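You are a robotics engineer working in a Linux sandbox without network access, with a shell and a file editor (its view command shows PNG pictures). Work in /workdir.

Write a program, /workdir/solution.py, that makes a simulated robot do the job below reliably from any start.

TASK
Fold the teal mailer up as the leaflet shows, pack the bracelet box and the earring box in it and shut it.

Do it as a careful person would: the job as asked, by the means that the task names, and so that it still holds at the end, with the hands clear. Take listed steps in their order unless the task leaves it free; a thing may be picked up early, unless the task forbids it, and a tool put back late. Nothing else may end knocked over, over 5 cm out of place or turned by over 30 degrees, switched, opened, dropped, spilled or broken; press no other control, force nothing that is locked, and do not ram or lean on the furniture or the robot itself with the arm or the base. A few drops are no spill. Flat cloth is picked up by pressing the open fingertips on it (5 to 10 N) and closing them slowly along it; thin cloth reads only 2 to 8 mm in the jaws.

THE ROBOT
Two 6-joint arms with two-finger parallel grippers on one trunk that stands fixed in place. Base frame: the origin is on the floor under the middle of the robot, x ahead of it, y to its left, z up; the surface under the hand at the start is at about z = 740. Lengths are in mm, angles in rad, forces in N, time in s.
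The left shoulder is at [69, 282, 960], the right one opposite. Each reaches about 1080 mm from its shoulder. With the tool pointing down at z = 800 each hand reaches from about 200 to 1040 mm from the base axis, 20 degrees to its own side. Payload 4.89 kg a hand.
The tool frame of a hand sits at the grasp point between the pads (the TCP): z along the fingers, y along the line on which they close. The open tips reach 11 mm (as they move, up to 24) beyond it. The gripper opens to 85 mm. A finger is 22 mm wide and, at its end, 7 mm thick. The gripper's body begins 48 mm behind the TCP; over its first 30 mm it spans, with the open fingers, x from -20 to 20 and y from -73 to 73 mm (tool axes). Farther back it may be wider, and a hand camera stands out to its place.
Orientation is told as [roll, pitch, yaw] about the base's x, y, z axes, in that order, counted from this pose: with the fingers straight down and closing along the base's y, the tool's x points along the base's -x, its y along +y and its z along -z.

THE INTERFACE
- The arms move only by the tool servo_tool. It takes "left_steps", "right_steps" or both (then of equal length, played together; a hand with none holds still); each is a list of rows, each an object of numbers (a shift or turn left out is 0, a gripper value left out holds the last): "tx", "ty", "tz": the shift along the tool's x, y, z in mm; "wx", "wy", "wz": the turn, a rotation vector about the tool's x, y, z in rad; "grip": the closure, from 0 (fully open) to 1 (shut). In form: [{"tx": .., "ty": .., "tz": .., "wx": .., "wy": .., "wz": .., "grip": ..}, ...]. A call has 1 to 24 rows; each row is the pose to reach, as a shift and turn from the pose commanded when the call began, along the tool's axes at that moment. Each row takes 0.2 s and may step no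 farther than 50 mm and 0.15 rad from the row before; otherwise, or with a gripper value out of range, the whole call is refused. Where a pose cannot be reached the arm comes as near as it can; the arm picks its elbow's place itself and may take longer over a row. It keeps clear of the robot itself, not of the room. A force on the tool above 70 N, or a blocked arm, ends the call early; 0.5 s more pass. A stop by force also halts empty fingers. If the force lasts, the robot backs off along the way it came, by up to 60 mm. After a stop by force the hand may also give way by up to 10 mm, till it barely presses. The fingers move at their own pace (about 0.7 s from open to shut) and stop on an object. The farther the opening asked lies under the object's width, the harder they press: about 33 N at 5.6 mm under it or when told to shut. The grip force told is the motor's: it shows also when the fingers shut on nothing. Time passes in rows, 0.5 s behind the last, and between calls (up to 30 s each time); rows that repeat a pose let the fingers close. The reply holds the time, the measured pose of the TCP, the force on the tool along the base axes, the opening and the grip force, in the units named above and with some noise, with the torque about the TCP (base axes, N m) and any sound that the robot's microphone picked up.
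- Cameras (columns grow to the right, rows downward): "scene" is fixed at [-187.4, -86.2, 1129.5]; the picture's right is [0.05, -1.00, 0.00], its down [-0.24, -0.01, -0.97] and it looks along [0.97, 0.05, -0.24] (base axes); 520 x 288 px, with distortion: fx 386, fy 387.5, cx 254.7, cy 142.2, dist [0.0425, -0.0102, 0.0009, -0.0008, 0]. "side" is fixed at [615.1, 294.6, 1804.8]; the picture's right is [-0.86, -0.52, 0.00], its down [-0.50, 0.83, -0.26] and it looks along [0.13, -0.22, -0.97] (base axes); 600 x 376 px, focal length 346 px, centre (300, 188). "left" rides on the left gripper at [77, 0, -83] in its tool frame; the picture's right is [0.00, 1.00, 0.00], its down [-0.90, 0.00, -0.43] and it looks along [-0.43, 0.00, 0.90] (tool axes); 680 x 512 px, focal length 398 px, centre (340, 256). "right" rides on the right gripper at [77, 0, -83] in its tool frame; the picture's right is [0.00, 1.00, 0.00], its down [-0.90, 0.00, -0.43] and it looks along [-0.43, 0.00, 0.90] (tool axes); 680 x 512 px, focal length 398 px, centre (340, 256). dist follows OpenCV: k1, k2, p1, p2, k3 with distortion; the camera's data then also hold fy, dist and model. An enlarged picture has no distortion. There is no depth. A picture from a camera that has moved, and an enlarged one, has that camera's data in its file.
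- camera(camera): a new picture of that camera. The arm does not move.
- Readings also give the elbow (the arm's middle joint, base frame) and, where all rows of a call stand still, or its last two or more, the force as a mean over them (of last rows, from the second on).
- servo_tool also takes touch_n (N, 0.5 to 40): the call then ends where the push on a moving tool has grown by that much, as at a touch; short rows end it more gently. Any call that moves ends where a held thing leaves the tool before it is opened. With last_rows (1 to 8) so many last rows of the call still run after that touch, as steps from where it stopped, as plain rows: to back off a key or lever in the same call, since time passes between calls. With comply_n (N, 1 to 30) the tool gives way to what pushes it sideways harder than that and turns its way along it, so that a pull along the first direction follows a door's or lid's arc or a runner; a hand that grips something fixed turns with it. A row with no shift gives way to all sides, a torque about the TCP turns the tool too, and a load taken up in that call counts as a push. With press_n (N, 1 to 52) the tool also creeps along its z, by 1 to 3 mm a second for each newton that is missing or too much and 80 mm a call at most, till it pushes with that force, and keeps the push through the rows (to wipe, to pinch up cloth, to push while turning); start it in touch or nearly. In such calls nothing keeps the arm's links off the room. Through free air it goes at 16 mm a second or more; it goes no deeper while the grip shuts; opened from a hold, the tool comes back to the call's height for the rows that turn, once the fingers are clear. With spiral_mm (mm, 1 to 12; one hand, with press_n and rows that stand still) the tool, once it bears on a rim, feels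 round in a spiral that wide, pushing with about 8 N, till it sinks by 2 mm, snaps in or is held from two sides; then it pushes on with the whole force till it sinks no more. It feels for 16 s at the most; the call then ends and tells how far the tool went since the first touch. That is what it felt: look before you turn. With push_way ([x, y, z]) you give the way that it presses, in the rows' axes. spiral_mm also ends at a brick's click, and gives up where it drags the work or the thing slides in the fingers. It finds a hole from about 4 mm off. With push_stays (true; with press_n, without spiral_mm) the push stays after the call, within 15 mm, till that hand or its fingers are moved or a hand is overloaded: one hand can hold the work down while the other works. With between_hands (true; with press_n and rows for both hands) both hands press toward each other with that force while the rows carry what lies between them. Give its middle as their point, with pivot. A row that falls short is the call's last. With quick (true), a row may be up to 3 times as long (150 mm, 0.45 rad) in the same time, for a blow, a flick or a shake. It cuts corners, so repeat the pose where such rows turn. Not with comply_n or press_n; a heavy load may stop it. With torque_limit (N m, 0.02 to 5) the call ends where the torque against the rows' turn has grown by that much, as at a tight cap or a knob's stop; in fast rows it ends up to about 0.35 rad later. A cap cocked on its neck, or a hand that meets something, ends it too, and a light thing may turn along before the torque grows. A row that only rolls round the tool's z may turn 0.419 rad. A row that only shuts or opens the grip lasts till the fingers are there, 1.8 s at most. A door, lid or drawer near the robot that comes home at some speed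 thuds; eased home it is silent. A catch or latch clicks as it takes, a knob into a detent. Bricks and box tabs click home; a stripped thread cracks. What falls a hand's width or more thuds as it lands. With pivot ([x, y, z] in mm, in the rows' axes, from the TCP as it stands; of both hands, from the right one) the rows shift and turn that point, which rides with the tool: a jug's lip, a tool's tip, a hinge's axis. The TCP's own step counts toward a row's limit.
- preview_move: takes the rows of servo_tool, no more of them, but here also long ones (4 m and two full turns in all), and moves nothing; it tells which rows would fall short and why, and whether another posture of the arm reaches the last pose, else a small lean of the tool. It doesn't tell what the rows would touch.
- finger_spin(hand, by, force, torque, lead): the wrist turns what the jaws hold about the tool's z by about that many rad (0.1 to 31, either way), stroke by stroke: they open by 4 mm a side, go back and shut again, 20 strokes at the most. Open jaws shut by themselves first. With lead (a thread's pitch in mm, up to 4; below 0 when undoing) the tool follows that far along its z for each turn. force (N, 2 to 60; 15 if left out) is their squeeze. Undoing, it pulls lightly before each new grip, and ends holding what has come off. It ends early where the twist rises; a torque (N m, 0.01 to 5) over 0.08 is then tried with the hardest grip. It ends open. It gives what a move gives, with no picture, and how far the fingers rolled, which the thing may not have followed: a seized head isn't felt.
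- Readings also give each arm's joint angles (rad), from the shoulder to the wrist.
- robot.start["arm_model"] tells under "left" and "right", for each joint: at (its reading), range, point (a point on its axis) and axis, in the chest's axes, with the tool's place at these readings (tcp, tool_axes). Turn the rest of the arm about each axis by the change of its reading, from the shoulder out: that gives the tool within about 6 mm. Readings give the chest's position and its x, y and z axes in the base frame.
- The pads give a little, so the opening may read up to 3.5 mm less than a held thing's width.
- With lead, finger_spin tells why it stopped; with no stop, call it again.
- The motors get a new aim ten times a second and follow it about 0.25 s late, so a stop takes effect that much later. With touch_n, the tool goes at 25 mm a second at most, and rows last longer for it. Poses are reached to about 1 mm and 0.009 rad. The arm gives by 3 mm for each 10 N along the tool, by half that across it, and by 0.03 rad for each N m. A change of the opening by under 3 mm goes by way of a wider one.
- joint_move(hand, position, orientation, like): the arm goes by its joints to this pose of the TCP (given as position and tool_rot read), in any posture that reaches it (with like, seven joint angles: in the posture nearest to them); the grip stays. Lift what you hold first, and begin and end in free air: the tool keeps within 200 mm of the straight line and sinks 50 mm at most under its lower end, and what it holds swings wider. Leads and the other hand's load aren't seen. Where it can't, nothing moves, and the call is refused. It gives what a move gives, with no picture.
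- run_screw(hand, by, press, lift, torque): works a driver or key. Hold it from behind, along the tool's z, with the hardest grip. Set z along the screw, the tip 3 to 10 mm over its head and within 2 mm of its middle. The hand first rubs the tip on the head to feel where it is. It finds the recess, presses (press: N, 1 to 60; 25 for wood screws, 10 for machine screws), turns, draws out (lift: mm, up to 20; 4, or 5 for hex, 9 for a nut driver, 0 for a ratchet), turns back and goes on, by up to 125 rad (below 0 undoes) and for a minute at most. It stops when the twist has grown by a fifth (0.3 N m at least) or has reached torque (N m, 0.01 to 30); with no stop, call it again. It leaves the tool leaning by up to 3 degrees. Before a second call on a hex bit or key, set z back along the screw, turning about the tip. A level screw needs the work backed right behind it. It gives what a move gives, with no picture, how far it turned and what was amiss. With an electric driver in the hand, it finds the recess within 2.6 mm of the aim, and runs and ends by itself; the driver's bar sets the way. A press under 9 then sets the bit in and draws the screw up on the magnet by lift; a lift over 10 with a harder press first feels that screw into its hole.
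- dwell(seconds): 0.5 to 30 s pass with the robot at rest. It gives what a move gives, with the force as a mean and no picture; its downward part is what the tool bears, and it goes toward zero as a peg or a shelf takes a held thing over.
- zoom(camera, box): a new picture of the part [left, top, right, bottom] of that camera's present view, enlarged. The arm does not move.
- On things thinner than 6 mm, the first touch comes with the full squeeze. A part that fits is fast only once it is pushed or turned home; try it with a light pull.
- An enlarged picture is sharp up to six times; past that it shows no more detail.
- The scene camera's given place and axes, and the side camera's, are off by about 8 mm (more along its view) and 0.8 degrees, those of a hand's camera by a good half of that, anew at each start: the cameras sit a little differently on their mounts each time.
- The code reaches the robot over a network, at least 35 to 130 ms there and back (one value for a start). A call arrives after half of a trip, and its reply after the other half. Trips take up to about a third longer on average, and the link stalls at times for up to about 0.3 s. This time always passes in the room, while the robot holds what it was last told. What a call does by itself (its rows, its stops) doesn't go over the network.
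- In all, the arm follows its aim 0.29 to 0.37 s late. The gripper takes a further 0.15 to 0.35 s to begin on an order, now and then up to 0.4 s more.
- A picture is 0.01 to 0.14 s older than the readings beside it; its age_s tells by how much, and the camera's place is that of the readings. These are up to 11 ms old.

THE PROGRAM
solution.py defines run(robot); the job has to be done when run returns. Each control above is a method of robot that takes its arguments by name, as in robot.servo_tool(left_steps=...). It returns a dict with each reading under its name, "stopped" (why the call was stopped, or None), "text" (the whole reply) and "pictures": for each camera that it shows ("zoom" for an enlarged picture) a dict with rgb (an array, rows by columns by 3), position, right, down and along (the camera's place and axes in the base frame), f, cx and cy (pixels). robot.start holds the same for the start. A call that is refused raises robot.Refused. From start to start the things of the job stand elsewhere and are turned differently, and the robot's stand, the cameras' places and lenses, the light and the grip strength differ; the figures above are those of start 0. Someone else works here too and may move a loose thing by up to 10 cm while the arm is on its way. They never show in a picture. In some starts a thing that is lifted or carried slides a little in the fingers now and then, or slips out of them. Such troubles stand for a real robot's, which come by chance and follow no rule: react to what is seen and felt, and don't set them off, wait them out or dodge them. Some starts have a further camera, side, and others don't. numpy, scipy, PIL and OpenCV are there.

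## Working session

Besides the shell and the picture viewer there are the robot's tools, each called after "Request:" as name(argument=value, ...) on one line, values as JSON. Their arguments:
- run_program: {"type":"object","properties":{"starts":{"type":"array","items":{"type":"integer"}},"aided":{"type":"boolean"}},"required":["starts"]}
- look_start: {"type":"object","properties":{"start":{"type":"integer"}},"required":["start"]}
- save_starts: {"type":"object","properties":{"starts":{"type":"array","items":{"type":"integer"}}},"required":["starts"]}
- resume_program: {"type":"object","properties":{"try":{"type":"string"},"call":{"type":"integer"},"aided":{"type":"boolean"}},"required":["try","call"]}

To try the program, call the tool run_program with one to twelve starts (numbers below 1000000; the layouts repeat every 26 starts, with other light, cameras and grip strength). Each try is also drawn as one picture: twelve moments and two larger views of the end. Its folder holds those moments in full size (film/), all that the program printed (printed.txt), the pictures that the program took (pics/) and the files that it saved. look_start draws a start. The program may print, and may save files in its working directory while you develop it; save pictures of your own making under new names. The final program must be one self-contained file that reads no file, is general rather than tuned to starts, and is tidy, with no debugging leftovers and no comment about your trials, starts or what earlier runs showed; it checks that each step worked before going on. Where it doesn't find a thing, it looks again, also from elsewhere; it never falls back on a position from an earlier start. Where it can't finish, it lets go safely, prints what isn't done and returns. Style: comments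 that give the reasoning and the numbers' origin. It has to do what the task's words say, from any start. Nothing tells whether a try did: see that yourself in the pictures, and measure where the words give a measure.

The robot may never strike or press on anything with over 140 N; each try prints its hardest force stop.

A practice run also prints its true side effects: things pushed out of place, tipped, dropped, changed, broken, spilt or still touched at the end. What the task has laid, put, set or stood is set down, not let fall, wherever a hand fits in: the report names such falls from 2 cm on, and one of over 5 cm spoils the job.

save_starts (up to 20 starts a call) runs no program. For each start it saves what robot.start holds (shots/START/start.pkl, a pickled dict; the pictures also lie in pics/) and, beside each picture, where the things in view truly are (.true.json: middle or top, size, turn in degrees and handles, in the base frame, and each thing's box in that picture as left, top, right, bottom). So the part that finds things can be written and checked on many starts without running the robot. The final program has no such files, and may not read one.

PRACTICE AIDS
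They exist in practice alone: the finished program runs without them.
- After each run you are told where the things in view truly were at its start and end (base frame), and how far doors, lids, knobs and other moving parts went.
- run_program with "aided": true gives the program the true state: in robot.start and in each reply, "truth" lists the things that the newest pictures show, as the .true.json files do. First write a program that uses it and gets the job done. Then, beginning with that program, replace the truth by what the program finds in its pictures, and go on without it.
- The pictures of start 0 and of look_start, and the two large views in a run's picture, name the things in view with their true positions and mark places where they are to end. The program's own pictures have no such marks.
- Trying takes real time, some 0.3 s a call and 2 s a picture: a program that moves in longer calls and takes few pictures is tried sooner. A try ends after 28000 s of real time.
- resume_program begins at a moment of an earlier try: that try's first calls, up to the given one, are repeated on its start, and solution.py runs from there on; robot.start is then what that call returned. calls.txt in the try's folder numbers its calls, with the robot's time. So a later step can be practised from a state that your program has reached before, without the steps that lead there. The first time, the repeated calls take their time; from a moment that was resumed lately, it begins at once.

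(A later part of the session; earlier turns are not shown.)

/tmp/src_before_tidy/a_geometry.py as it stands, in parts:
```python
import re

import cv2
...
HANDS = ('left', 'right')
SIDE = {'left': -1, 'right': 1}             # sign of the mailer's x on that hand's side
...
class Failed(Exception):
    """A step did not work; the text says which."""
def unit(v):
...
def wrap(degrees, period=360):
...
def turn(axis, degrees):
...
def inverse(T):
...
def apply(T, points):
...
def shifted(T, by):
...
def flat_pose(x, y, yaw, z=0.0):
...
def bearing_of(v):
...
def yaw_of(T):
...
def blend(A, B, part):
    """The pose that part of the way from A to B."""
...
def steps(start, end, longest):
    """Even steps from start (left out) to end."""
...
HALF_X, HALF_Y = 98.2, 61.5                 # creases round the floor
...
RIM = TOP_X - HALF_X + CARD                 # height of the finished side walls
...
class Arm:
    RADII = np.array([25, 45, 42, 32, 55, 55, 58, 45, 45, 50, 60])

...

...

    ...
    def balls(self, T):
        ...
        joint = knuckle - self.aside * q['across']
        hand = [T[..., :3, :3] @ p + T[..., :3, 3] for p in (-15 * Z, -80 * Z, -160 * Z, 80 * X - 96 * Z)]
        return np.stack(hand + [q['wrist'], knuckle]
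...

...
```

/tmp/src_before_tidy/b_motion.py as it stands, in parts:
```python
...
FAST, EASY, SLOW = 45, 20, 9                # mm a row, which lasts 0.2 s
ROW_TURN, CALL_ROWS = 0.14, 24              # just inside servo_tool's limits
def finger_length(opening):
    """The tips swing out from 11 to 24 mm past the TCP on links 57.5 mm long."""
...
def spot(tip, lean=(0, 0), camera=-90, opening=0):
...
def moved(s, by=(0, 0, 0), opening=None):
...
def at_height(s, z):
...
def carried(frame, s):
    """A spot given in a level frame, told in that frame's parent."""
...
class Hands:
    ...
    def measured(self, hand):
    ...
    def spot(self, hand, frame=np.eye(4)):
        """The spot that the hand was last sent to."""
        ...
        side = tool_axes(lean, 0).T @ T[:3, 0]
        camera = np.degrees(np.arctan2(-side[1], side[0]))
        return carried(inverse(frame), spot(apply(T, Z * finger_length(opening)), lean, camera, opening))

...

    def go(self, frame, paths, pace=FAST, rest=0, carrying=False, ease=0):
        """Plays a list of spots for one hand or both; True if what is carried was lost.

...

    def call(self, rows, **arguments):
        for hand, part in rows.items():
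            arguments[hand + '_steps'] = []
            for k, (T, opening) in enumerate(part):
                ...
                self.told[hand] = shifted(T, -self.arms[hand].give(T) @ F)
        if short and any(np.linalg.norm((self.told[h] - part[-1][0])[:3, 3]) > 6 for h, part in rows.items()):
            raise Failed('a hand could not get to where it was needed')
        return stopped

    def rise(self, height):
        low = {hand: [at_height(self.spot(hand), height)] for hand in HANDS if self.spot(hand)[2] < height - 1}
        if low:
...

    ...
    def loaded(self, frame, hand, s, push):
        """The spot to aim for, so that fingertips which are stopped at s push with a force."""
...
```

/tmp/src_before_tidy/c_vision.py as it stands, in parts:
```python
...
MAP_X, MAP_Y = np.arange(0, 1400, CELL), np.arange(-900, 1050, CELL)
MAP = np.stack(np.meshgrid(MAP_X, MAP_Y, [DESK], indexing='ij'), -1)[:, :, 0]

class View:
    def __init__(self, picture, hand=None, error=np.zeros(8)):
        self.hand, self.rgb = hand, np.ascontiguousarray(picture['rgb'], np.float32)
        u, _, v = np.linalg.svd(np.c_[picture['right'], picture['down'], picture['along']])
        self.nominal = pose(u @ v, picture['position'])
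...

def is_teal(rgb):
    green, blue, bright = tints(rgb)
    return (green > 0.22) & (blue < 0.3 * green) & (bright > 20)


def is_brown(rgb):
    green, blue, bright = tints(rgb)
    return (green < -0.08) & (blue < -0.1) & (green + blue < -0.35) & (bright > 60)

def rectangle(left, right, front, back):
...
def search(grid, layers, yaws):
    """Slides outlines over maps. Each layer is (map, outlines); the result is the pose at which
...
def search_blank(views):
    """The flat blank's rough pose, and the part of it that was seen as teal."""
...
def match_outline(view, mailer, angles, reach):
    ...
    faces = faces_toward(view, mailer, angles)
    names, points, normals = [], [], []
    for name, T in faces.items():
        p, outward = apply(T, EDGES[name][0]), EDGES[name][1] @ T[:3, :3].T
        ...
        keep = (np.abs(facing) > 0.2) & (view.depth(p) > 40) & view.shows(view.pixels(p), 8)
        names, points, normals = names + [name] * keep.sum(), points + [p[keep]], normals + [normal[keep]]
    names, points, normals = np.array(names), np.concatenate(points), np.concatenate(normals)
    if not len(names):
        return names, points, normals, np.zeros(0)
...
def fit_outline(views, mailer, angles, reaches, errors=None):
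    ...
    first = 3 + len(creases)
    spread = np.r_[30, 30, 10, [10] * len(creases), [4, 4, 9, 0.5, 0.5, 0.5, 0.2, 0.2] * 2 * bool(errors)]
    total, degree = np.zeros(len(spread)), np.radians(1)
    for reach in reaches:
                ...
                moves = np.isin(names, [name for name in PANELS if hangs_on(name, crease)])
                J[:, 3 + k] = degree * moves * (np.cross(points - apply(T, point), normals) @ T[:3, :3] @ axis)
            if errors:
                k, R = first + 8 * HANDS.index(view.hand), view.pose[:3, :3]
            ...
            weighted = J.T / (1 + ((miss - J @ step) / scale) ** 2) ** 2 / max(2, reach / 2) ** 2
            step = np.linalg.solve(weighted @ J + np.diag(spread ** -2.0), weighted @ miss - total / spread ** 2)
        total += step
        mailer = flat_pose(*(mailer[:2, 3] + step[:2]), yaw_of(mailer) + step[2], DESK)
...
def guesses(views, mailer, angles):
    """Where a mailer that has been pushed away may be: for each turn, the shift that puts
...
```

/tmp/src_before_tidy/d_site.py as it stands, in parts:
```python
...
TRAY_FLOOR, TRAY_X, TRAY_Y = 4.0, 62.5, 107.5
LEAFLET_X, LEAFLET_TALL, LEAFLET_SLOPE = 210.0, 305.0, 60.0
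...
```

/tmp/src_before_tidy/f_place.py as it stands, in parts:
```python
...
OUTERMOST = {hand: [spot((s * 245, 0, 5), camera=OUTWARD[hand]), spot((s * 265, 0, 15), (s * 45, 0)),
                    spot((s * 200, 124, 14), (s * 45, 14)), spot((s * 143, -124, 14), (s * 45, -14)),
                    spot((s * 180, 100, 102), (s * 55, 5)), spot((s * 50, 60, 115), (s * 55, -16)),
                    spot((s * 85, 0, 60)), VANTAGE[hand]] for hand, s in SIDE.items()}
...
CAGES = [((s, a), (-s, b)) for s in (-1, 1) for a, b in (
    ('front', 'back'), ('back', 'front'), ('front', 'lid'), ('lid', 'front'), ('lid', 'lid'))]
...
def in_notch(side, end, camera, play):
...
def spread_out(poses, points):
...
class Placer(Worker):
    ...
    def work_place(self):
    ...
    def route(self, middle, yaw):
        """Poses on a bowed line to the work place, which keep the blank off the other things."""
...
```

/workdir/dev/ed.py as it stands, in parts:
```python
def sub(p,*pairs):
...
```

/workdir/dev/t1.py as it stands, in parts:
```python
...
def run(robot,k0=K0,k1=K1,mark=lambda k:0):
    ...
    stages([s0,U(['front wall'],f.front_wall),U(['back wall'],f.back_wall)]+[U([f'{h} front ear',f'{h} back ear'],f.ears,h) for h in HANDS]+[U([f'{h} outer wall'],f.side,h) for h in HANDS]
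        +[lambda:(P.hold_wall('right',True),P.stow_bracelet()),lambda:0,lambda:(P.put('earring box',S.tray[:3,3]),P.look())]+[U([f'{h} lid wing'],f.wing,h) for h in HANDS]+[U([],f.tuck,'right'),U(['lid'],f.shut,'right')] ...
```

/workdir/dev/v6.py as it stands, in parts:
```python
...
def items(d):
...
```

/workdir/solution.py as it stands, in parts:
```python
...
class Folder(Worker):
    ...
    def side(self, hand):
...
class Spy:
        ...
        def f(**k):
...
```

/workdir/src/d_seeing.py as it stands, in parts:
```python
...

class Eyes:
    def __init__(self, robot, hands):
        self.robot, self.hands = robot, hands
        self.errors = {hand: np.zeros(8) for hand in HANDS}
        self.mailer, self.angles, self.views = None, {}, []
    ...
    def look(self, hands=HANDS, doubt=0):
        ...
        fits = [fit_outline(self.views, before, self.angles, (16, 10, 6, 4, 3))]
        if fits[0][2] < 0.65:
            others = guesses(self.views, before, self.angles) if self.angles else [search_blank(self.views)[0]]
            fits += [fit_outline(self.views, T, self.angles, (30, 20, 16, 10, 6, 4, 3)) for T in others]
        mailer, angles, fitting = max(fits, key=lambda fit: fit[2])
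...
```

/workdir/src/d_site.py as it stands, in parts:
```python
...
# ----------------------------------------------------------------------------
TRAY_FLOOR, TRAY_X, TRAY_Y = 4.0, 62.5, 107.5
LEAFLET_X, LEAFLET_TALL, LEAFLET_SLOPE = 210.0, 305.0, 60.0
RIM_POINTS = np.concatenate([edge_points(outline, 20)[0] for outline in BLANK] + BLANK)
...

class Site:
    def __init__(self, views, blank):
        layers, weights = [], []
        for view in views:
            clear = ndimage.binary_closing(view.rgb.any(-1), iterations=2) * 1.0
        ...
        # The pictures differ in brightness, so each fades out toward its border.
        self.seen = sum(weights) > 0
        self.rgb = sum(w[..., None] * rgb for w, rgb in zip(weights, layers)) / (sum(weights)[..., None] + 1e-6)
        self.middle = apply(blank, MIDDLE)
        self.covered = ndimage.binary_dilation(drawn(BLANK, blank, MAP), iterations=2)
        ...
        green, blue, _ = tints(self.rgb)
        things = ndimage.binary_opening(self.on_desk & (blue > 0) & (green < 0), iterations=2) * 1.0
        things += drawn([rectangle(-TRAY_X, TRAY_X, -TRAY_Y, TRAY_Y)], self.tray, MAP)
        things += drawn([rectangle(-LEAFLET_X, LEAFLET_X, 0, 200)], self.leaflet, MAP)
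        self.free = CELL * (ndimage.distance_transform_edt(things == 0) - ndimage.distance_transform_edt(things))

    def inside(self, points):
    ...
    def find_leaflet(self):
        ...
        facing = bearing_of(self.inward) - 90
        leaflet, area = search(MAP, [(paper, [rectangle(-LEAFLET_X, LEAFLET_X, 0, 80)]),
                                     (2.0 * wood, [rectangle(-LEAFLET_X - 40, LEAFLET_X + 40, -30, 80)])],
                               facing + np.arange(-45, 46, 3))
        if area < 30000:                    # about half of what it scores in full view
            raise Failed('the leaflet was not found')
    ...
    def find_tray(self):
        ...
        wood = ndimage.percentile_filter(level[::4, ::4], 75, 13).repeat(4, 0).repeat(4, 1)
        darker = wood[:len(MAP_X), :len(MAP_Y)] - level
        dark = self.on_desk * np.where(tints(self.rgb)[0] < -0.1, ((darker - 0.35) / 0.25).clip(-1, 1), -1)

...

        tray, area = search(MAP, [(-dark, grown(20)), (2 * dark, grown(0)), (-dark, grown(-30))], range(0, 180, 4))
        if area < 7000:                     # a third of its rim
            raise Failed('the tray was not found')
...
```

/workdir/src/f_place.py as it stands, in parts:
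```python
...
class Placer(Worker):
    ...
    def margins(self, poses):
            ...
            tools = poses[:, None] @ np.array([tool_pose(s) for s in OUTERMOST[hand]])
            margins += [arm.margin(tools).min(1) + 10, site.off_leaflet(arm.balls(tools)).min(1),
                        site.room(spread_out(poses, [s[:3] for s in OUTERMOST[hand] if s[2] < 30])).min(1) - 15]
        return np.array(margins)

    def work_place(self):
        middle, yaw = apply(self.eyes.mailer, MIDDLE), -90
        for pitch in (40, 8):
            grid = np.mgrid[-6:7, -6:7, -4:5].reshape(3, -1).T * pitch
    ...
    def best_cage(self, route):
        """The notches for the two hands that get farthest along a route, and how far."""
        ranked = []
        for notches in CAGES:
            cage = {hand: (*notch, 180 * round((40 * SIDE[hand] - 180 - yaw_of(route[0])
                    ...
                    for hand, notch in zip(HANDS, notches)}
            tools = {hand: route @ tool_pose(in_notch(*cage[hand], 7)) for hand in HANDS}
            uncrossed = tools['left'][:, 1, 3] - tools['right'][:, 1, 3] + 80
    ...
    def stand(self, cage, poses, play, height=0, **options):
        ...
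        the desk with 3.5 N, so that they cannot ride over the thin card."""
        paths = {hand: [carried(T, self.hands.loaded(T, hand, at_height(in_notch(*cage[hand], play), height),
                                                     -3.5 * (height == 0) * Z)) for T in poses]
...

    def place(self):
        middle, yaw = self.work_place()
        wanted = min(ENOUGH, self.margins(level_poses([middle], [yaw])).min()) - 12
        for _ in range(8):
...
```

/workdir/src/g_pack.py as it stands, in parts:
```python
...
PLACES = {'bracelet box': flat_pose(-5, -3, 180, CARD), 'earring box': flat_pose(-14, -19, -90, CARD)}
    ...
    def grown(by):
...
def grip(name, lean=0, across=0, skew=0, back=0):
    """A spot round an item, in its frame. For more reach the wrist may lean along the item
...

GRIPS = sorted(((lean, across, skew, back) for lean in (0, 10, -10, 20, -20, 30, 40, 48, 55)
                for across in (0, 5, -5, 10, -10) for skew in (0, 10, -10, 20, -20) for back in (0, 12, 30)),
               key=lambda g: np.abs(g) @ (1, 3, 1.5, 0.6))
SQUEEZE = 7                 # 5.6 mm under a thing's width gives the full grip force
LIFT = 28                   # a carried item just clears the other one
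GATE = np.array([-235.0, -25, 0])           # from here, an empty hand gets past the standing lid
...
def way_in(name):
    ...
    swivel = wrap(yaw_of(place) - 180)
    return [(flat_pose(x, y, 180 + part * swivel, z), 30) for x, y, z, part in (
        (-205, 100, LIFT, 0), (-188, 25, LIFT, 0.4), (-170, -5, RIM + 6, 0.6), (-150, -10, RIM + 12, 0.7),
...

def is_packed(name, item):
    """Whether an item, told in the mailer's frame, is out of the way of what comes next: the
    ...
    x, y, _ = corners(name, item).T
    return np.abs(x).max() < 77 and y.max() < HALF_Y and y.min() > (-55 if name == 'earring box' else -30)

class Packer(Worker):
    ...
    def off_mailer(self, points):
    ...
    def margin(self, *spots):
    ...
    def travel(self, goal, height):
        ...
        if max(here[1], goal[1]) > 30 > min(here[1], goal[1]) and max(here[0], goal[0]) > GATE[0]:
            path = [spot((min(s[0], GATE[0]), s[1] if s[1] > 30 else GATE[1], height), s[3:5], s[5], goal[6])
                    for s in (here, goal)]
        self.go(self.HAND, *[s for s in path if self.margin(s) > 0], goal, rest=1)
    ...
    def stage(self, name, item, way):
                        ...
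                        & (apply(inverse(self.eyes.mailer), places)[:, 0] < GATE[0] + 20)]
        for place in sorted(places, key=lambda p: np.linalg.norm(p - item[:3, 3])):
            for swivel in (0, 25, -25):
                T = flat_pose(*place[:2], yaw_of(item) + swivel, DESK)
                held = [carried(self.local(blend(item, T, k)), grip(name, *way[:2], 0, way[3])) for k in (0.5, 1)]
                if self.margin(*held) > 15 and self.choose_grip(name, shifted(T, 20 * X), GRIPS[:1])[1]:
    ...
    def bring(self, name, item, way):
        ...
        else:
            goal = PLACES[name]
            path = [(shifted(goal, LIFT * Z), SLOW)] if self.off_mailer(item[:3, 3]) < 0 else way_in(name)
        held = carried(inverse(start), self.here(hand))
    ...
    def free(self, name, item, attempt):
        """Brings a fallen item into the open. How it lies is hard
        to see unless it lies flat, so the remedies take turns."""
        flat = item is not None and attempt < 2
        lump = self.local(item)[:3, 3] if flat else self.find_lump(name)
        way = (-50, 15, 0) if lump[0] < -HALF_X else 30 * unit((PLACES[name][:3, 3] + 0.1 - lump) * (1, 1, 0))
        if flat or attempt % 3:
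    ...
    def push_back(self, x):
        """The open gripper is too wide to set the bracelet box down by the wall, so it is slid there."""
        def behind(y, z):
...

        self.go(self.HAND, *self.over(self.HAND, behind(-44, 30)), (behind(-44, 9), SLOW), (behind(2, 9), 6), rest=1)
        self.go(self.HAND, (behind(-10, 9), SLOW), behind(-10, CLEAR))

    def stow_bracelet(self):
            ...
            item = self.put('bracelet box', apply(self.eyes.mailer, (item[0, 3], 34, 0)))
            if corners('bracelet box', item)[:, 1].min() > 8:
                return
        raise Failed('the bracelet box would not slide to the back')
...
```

```bash
cd /workdir/dev; python - <<'E'
from ed import sub
sub('src/a_geometry.py',('import re\n','''"""Folds the teal mailer, packs the bracelet box and the earring box in it, and shuts it.

1. Both hand cameras map the desk, and are calibrated on the flat blank's outline.
2. The blank is slid and turned to where both arms reach all of its flaps.
3. One hand pins the card while the other folds it, in the leaflet's order.
4. The left hand fetches the two boxes from the tray while the right one holds the mailer.
5. The lid's wings and tuck flap are bent in, and the lid is pressed home.

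Each step is checked by sight, touch or sound, and repeated if it did not work. The mailer is
measured anew before every fold and each box just before it is gripped, as things may be moved.
"""
import re
'''),
('''    RADII = np.array([25, 45, 42, 32, 55, 55, 58, 45, 45, 50, 60])''','''    # Fingers, gripper, flange, camera, three wrist joints and the forearm, as pictures show them.
    RADII = np.array([25, 45, 42, 32, 55, 55, 58, 45, 45, 50, 60])
    ON_HAND = (-15 * Z, -80 * Z, -160 * Z, 80 * X - 96 * Z)'''),("for p in (-15 * Z, -80 * Z, -160 * Z, 80 * X - 96 * Z)]","for p in self.ON_HAND]"))
sub('src/b_motion.py',
('''        camera = np.degrees(np.arctan2(-side[1], side[0]))
        return carried(inverse(frame), spot(apply(T, Z * finger_length(opening)), lean, camera, opening))''',
'''        tip = apply(T, Z * finger_length(opening))
        return carried(inverse(frame), spot(tip, lean, -bearing_of(side), opening))'''),
('''    def go(self, frame''','''    def call(self''','''    def plan(self, frame, hand, path, pace):
        """The rows for a whole path."""
        before, rows = (self.told[hand], self.opening[hand]), []
        for item in path:
            s, own_pace = item if isinstance(item, tuple) else (item, pace)
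            if np.ndim(s):
                rows += self.rows(hand, carried(frame, s), own_pace)
            else:
                rows.append((self.told[hand], s))
            self.told[hand], self.opening[hand] = rows[-1]
        self.told[hand], self.opening[hand] = before
        return rows

    def go(self, frame, paths, pace=FAST, rest=0, carrying=False, ease=0):
        """Plays a list of spots for one hand or both; True if what is carried was lost.

        A spot may come as (spot, pace); a bare number is an opening that the hand waits for.
        rest adds rows that stand still at the end. A hand that gets a jolt goes on higher by ease.
        """
        rows = {hand: self.plan(frame, hand, path, pace) for hand, path in paths.items()}
        done, stops = 0, []
        while done < (count := max(map(len, rows.values())) + rest):
            part, before = range(done, min(count, done + CALL_ROWS)), dict(self.told)
            stopped = self.call({h: [r[min(k, len(r) - 1)] for k in part] for h, r in rows.items()})
            done = part.stop
            if not stopped:
                continue
            slipped = 'left the tool' in stopped
            if slipped and carrying:
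                return True
            stops.append(np.ravel([self.measured(h)[:3, 3] for h in HANDS]))
            blocked = not slipped and (np.linalg.norm(stops - stops[-1], axis=1) < 6).sum() > 2
            if blocked or len(stops) > 10:
                raise Failed(f'a move was {stopped}')
            # A jolt ends a call, and so does card that slides between the fingers. That
            # resets the aims of both hands, so both go slowly back to their paths.
            row = re.search(r'row (\\d+)', stopped)
            reached = part.start + max(0, int(row[1]) - 1) if row else done
            for h in HANDS:
                r = rows.get(h, [(before[h], self.opening[h])])
                higher = ease / len(stops) ** 2 * (f'{h} hand' in stopped) * Z
                rows[h] = [(shifted(T, higher), opening) for T, opening in r[min(reached, len(r) - 1):]]
            way = max(np.linalg.norm((rows[h][0][0] - self.told[h])[:3, 3]) for h in HANDS)
            for h in HANDS:
                rows[h][:0] = [(blend(self.told[h], rows[h][0][0], k), self.opening[h])
                               for k in steps(0, 1, 6 / max(way, 18))]
            done = 0
        return False

'''),
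('''    def call(self, rows, **arguments):
''','''    def call(self, rows, **arguments):
        """One call of servo_tool; the result is why it was stopped, or None."""
'''),
('''        if short and any(np.linalg.norm((self.told[h] - part[-1][0])[:3, 3]) > 6 for h, part in rows.items()):
''','''        missed = max(np.linalg.norm((self.told[h] - part[-1][0])[:3, 3]) for h, part in rows.items())
        if short and missed > 6:
'''),
("low = {hand: [at_height(self.spot(hand), height)] for hand in HANDS if self.spot(hand)[2] < height - 1}","low = {h: [at_height(self.spot(h), height)] for h in HANDS if self.spot(h)[2] < height - 1}"))
sub('src/c_vision.py',
('''class View:
''','''class View:
    """A picture and the pinhole camera that took it."""

'''),
('''def is_teal(rgb):
''','''def is_teal(rgb):
    """Nothing else here has a quarter more green than red; the robot's caps are bluer."""
'''),
('''def is_brown(rgb):
''','''def is_brown(rgb):
    """The desk, its mat and the floor."""
'''),
('''    names, points, normals = [], [], []
''','''    parts = []
'''),
('''        names, points, normals = names + [name]''','''    if not len(names)''','''        parts.append((np.full(keep.sum(), name), p[keep], normal[keep]))
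    names, points, normals = map(np.concatenate, zip(*parts))
'''),
('''    spread = np.r_[30, 30, 10, [10] * len(creases), [4, 4, 9, 0.5, 0.5, 0.5, 0.2, 0.2] * 2 * bool(errors)]
''','''    # How far each unknown is likely to be off; the mounts' figures follow the data sheet.
    mount = [4, 4, 9, 0.5, 0.5, 0.5, 0.2, 0.2]
    spread = np.r_[30, 30, 10, [10] * len(creases), mount * 2 if errors else []]
'''),
('''                J[:, 3 + k] = degree * moves * (np.cross(points - apply(T, point), normals) @ T[:3, :3] @ axis)
''','''                lever = degree * np.cross(points - apply(T, point), normals)
                J[:, 3 + k] = moves * (lever @ T[:3, :3] @ axis)
'''),
("np.diag(spread ** -2.0), weighted @ miss","np.diag(spread ** -2.0),\n                                   weighted @ miss"))
sub('src/d_seeing.py',
('''            others = guesses(self.views, before, self.angles) if self.angles else [search_blank(self.views)[0]]
''','''            others = (guesses(self.views, before, self.angles) if self.angles
                      else [search_blank(self.views)[0]])
'''),("        if fits[0][2] < 0.65:\n","        if fits[0][2] < 0.65:               # in its true place, about 0.9 of the outline fits\n"),
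('''class Eyes:
''','''class Eyes:
    """Holds the mailer's pose and the angles of its creases, as last seen or expected."""

'''))
sub('src/d_site.py',
('''class Site:
''','''class Site:
    """A map of the desk from above, put together from the hands' pictures."""

'''),
("TRAY_FLOOR, TRAY_X, TRAY_Y = 4.0, 62.5, 107.5\n","TRAY_FLOOR, TRAY_X, TRAY_Y = 4.0, 62.5, 107.5      # measured; _X and _Y are half widths\n"),
('''        self.seen = sum(weights) > 0
''','''        self.middle''','''        total = sum(weights)
        self.seen = total > 0
        self.rgb = sum(rgb * (w / (total + 1e-6))[..., None] for w, rgb in zip(weights, layers))
'''),
('''        things = ndimage.binary_opening(''','''        # The purple cloth has less green than both red and blue.
        things = ndimage.binary_opening('''),
("(things == 0) - ndimage","(things == 0)\n                            - ndimage"),
('''        leaflet, area = search(''','''        if area < 30000''','''        layers = [(paper, [rectangle(-LEAFLET_X, LEAFLET_X, 0, 80)]),
                  (2.0 * wood, [rectangle(-LEAFLET_X - 40, LEAFLET_X + 40, -30, 80)])]
        leaflet, area = search(MAP, layers, facing + np.arange(-45, 46, 3))
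'''),
('''        darker = wood[:len(MAP_X), :len(MAP_Y)] - level
''','''        darker = ((wood[:len(MAP_X), :len(MAP_Y)] - level - 0.35) / 0.25).clip(-1, 1)
'''),("< -0.1, ((darker - 0.35) / 0.25).clip(-1, 1), -1)","< -0.1, darker, -1)"),
('''        tray, area = search(MAP, [(-dark, grown(20)), (2 * dark, grown(0)), (-dark, grown(-30))], range(0, 180, 4))
''','''        layers = [(-dark, grown(20)), (2 * dark, grown(0)), (-dark, grown(-30))]
        tray, area = search(MAP, layers, range(0, 180, 4))
'''))
sub('src/f_place.py',
('''            margins += [arm.margin(tools).min(1) + 10,''','''            low = [s[:3] for s in OUTERMOST[hand] if s[2] < 30]
            margins += [arm.margin(tools).min(1) + 10,'''),("spread_out(poses, [s[:3] for s in OUTERMOST[hand] if s[2] < 30])","spread_out(poses, low)"),
('''    def work_place(self):
''','''    def work_place(self):
        """The nearest place with good margins, searched on a coarse grid and then a fine one."""
'''),
('''        ranked = []
''','''            tools = {hand: route''','''        # Either way round the fingers fit a notch; the camera goes to the robot's side.
        yaw = yaw_of(route[0]) + wrap(yaw_of(route[-1]) - yaw_of(route[0])) / 3
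        cameras = {hand: 180 * round((40 * s - 180 - yaw) / 180) for hand, s in SIDE.items()}
        ranked = []
        for notches in CAGES:
            cage = {hand: (*notch, cameras[hand]) for hand, notch in zip(HANDS, notches)}
'''),
('''        paths = {hand: [carried(T, self.hands.loaded(''','''    def place(self)''','''        push, paths = -3.5 * (height == 0) * Z, {}
        for hand in HANDS:
            s = at_height(in_notch(*cage[hand], play), height)
            paths[hand] = [carried(T, self.hands.loaded(T, hand, s, push)) for T in poses]
        self.hands.go(np.eye(4), paths, ease=1.5, **options)

'''),
('''    def place(self):
''','''    def place(self):
        """Moves the blank, with new notches for each stretch, until it is seen to lie well."""
'''))
sub('src/g_pack.py',
('''GRIPS = sorted(''','''SQUEEZE =''','''GRIPS = sorted(((lean, across, skew, back)
                for lean in (0, 10, -10, 20, -20, 30, 40, 48, 55) for across in (0, 5, -5, 10, -10)
                for skew in (0, 10, -10, 20, -20) for back in (0, 12, 30)),
               key=lambda way: np.abs(way) @ (1, 3, 1.5, 0.6))
'''),
('''    return [(flat_pose(x, y, 180 + part''','''def is_packed''','''    way = [(flat_pose(x, y, 180 + part * swivel, z), 30) for x, y, z, part in (
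        (-205, 100, LIFT, 0), (-188, 25, LIFT, 0.4), (-170, -5, RIM + 6, 0.6),
        (-150, -10, RIM + 12, 0.7), (-20, -10, RIM + 12, 1))]
    return way + [(shifted(place, RIM * Z), EASY), (shifted(place, 22 * Z), 14)]


'''),
('''    return np.abs(x).max() < 77 and y.max() < HALF_Y and y.min() > (-55 if name == 'earring box' else -30)''',
'''    front = -55 if name == 'earring box' else -30
    return np.abs(x).max() < 77 and front < y.min() and y.max() < HALF_Y'''),
("GATE[1], height), s[3:5], s[5], goal[6])\n                    for s in","GATE[1], height),\n                         s[3:5], s[5], goal[6]) for s in"),
('''        for place in sorted(places''','''        s = grip(name, *way[:2], 0, way[3])
        for place in sorted(places'''),("blend(item, T, k)), grip(name, *way[:2], 0, way[3]))","blend(item, T, k)), s)"),
('''            goal = PLACES[name]
            path = [(shifted(goal, LIFT * Z), SLOW)] if self.off_mailer(item[:3, 3]) < 0 else way_in(name)''',
'''            goal, inside = PLACES[name], self.off_mailer(item[:3, 3]) < 0
            path = [(shifted(goal, LIFT * Z), SLOW)] if inside else way_in(name)'''),
('''        way = (-50, 15, 0) if lump[0] < -HALF_X else 30 * unit((PLACES[name][:3, 3] + 0.1 - lump) * (1, 1, 0))''',
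'''        to_place = turn(Z, bearing_of(PLACES[name][:3, 3] - lump)) @ X
        way = (-50, 15, 0) if lump[0] < -HALF_X else 30 * to_place'''),
('''"""Brings a fallen item into the open. How it lies is hard
        to see unless it lies flat, so the remedies take turns."""''','''"""Brings a fallen item into the open. How it lies is hard to see unless it lies flat,
        so the remedies take turns."""'''),
('''set the bracelet box down by the wall, so it is slid there."""''','''set the bracelet box down by the back wall, so two
        spread fingers slide it there."""'''),
("behind(-44, 30)), (behind(-44, 9), SLOW),","behind(-44, 30)),\n                (behind(-44, 9), SLOW),"),
("[:, 1].min() > 8:\n","[:, 1].min() > 8:   # the earring box will end at 6\n"))
t=open('t1.py').read().replace("f.tuck,'right')","f.tuck)").replace("U(['lid'],f.shut,'right')","U(['lid','tuck flap'],f.shut)");open('t1.py','w').write(t)
E
cd ..; awk 'length>104{print FILENAME":"FNR}' src/*.py; python dev/mk.py; python -m pyflakes solution.py 2>&1 | head; (S=11 timeout 570 python dev/run.py dev/t1.py 0 6 > /tmp/o1.txt 2>&1; grep -E "EXC|real,|Error|scan" /tmp/o1.txt | cut -c1-200)
```

```text
python3.13: No module named pyflakes
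103s real, sim 0..272s, peak 50N
```

```bash
cd /workdir; (S=11 timeout 570 python dev/run.py dev/t1.py 7 13 > /tmp/o2.txt 2>&1; grep -E "EXC|real,|Error|scan|draw_n" /tmp/o2.txt | cut -c1-200; tail -5 /tmp/o2.txt | cut -c1-200)
```

```text
[160] draw_nearer 288.4s L(-133.9,345.0,69.9) | brac(1025,-96,754,-55,0)  SLACK 3
81s real, sim 272..472s, peak 50N
[264] shut 469.7s R(4.8,-44.0,125.8)w62.0 | 
[265] look 472.3s L(-126.0,-65.5,180.1) R(123.6,-63.9,179.6) | 
   look 0.96 moved 0.9 err(-0.1,0.4,-0.0) RBe=85/89 lid=85/92 Lt=87/80 Li=90/101 Rt=87/80 Ri=90/101 Lw=92/97

81s real, sim 272..472s, peak 50N
```

```bash
cd /workdir && ls && wc -l src/*.py && cat dev/mk.py
```

```text
dev
pics
runs
shots
solution.py
src
start0
  243 src/a_geometry.py
  225 src/b_motion.py
  239 src/c_vision.py
   99 src/d_seeing.py
  104 src/d_site.py
  387 src/e_fold.py
  140 src/f_place.py
  377 src/g_pack.py
   20 src/h_run.py
 1834 total
"""mk.py script k0 k1 : writes solution.py for a practice run"""
import sys,glob
s=''.join(open(f).read() for f in sorted(glob.glob('/workdir/src/[a-z]_*.py')))
if len(sys.argv)>1:
    s+=open('/workdir/dev/devkit.py').read()+open(sys.argv[1]).read()
    if len(sys.argv)>2: s=s.replace('K0=0;K1=99',f'K0={sys.argv[2]};K1={sys.argv[3]}')
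    if len(sys.argv)>4: s=s.replace('STATE=None','STATE='+repr(open(sys.argv[4],'rb').read()))
open('/workdir/solution.py','w').write(s)
```

```bash
cd /workdir && python dev/mk.py dev/t1.py && cat dev/t1.py && cat dev/sum.sh && python -c "import ast;ast.parse(open('solution.py').read())"
```

```text
MOCK=dict(start=int(os.environ.get('S',16)));K0=0;K1=99;STATE=None
def run(robot,k0=K0,k1=K1,mark=lambda k:0):
    import base64,zlib
    spy=Spy(robot);H=Hands(spy);E=Eyes(spy,H);spy.eyes=E;f=Folder(H,E);resync(H);S=Site.__new__(Site)
    if k0: E.mailer,E.angles,E.errors,S.__dict__=pickle.loads(zlib.decompress(base64.b64decode(STATE or robot.state)))
    def mk(k):
        d={n:getattr(S,n) for n in('inward','edge','leaflet','tray')};d['free']=np.int16(S.free.clip(-50,150)).astype('f4')
        st=base64.b64encode(zlib.compress(pickle.dumps((E.mailer,E.angles,E.errors,d))));open(f'state{k}.txt','wb').write(st)
        if ismock(robot): robot.state=st
        mark(k)
    def s0():
        S.__dict__=E.survey().__dict__;log('site',S.inward,S.edge,S.tray[:2,3],S.leaflet[:2,3]);Placer(H,E,S).place();f.look()
    U=lambda *a:lambda:f.until_folded(*a);P=Packer(H,E,S)
    stages([s0,U(['front wall'],f.front_wall),U(['back wall'],f.back_wall)]+[U([f'{h} front ear',f'{h} back ear'],f.ears,h) for h in HANDS]+[U([f'{h} outer wall'],f.side,h) for h in HANDS]
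        +[lambda:(P.hold_wall('right',True),P.stow_bracelet()),lambda:0,lambda:(P.put('earring box',S.tray[:3,3]),P.look())]+[U([f'{h} lid wing'],f.wing,h) for h in HANDS]+[U([],f.tuck),U(['lid','tuck flap'],f.shut)],k0,k1,mk)
#!/bin/bash
# sum.sh run : one line per notable event
for d in /workdir/runs/$1*; do echo "== ${d##*/} $(cat $d/printed.txt | tail -2 | cut -c1-200)"; awk '/^--- stage/{st=$3} /70 N/{printf "70N:%s%s%s ",$1,$2,(index($0,"(left hand)")?"L":"R")} /left the tool/{printf "slip:%s%s ",$1,$2} /EXC/{printf "%s ",substr($0,1,200)} /scan/{printf "s%s:%s ",st,$0} /short by|out of reach/{printf "short:%s%s ",$1,$2} /item .* None/{printf "s%s:none ",st} /   look/{if($2<0.75||($4>6&&st>0))printf "s%s:look%s/%s ",st,$2,$4} /draw_nearer|lay_flat|\] drag/{printf "%s%s ",$1,$2} END{print ""}' $d/log.txt; done
```

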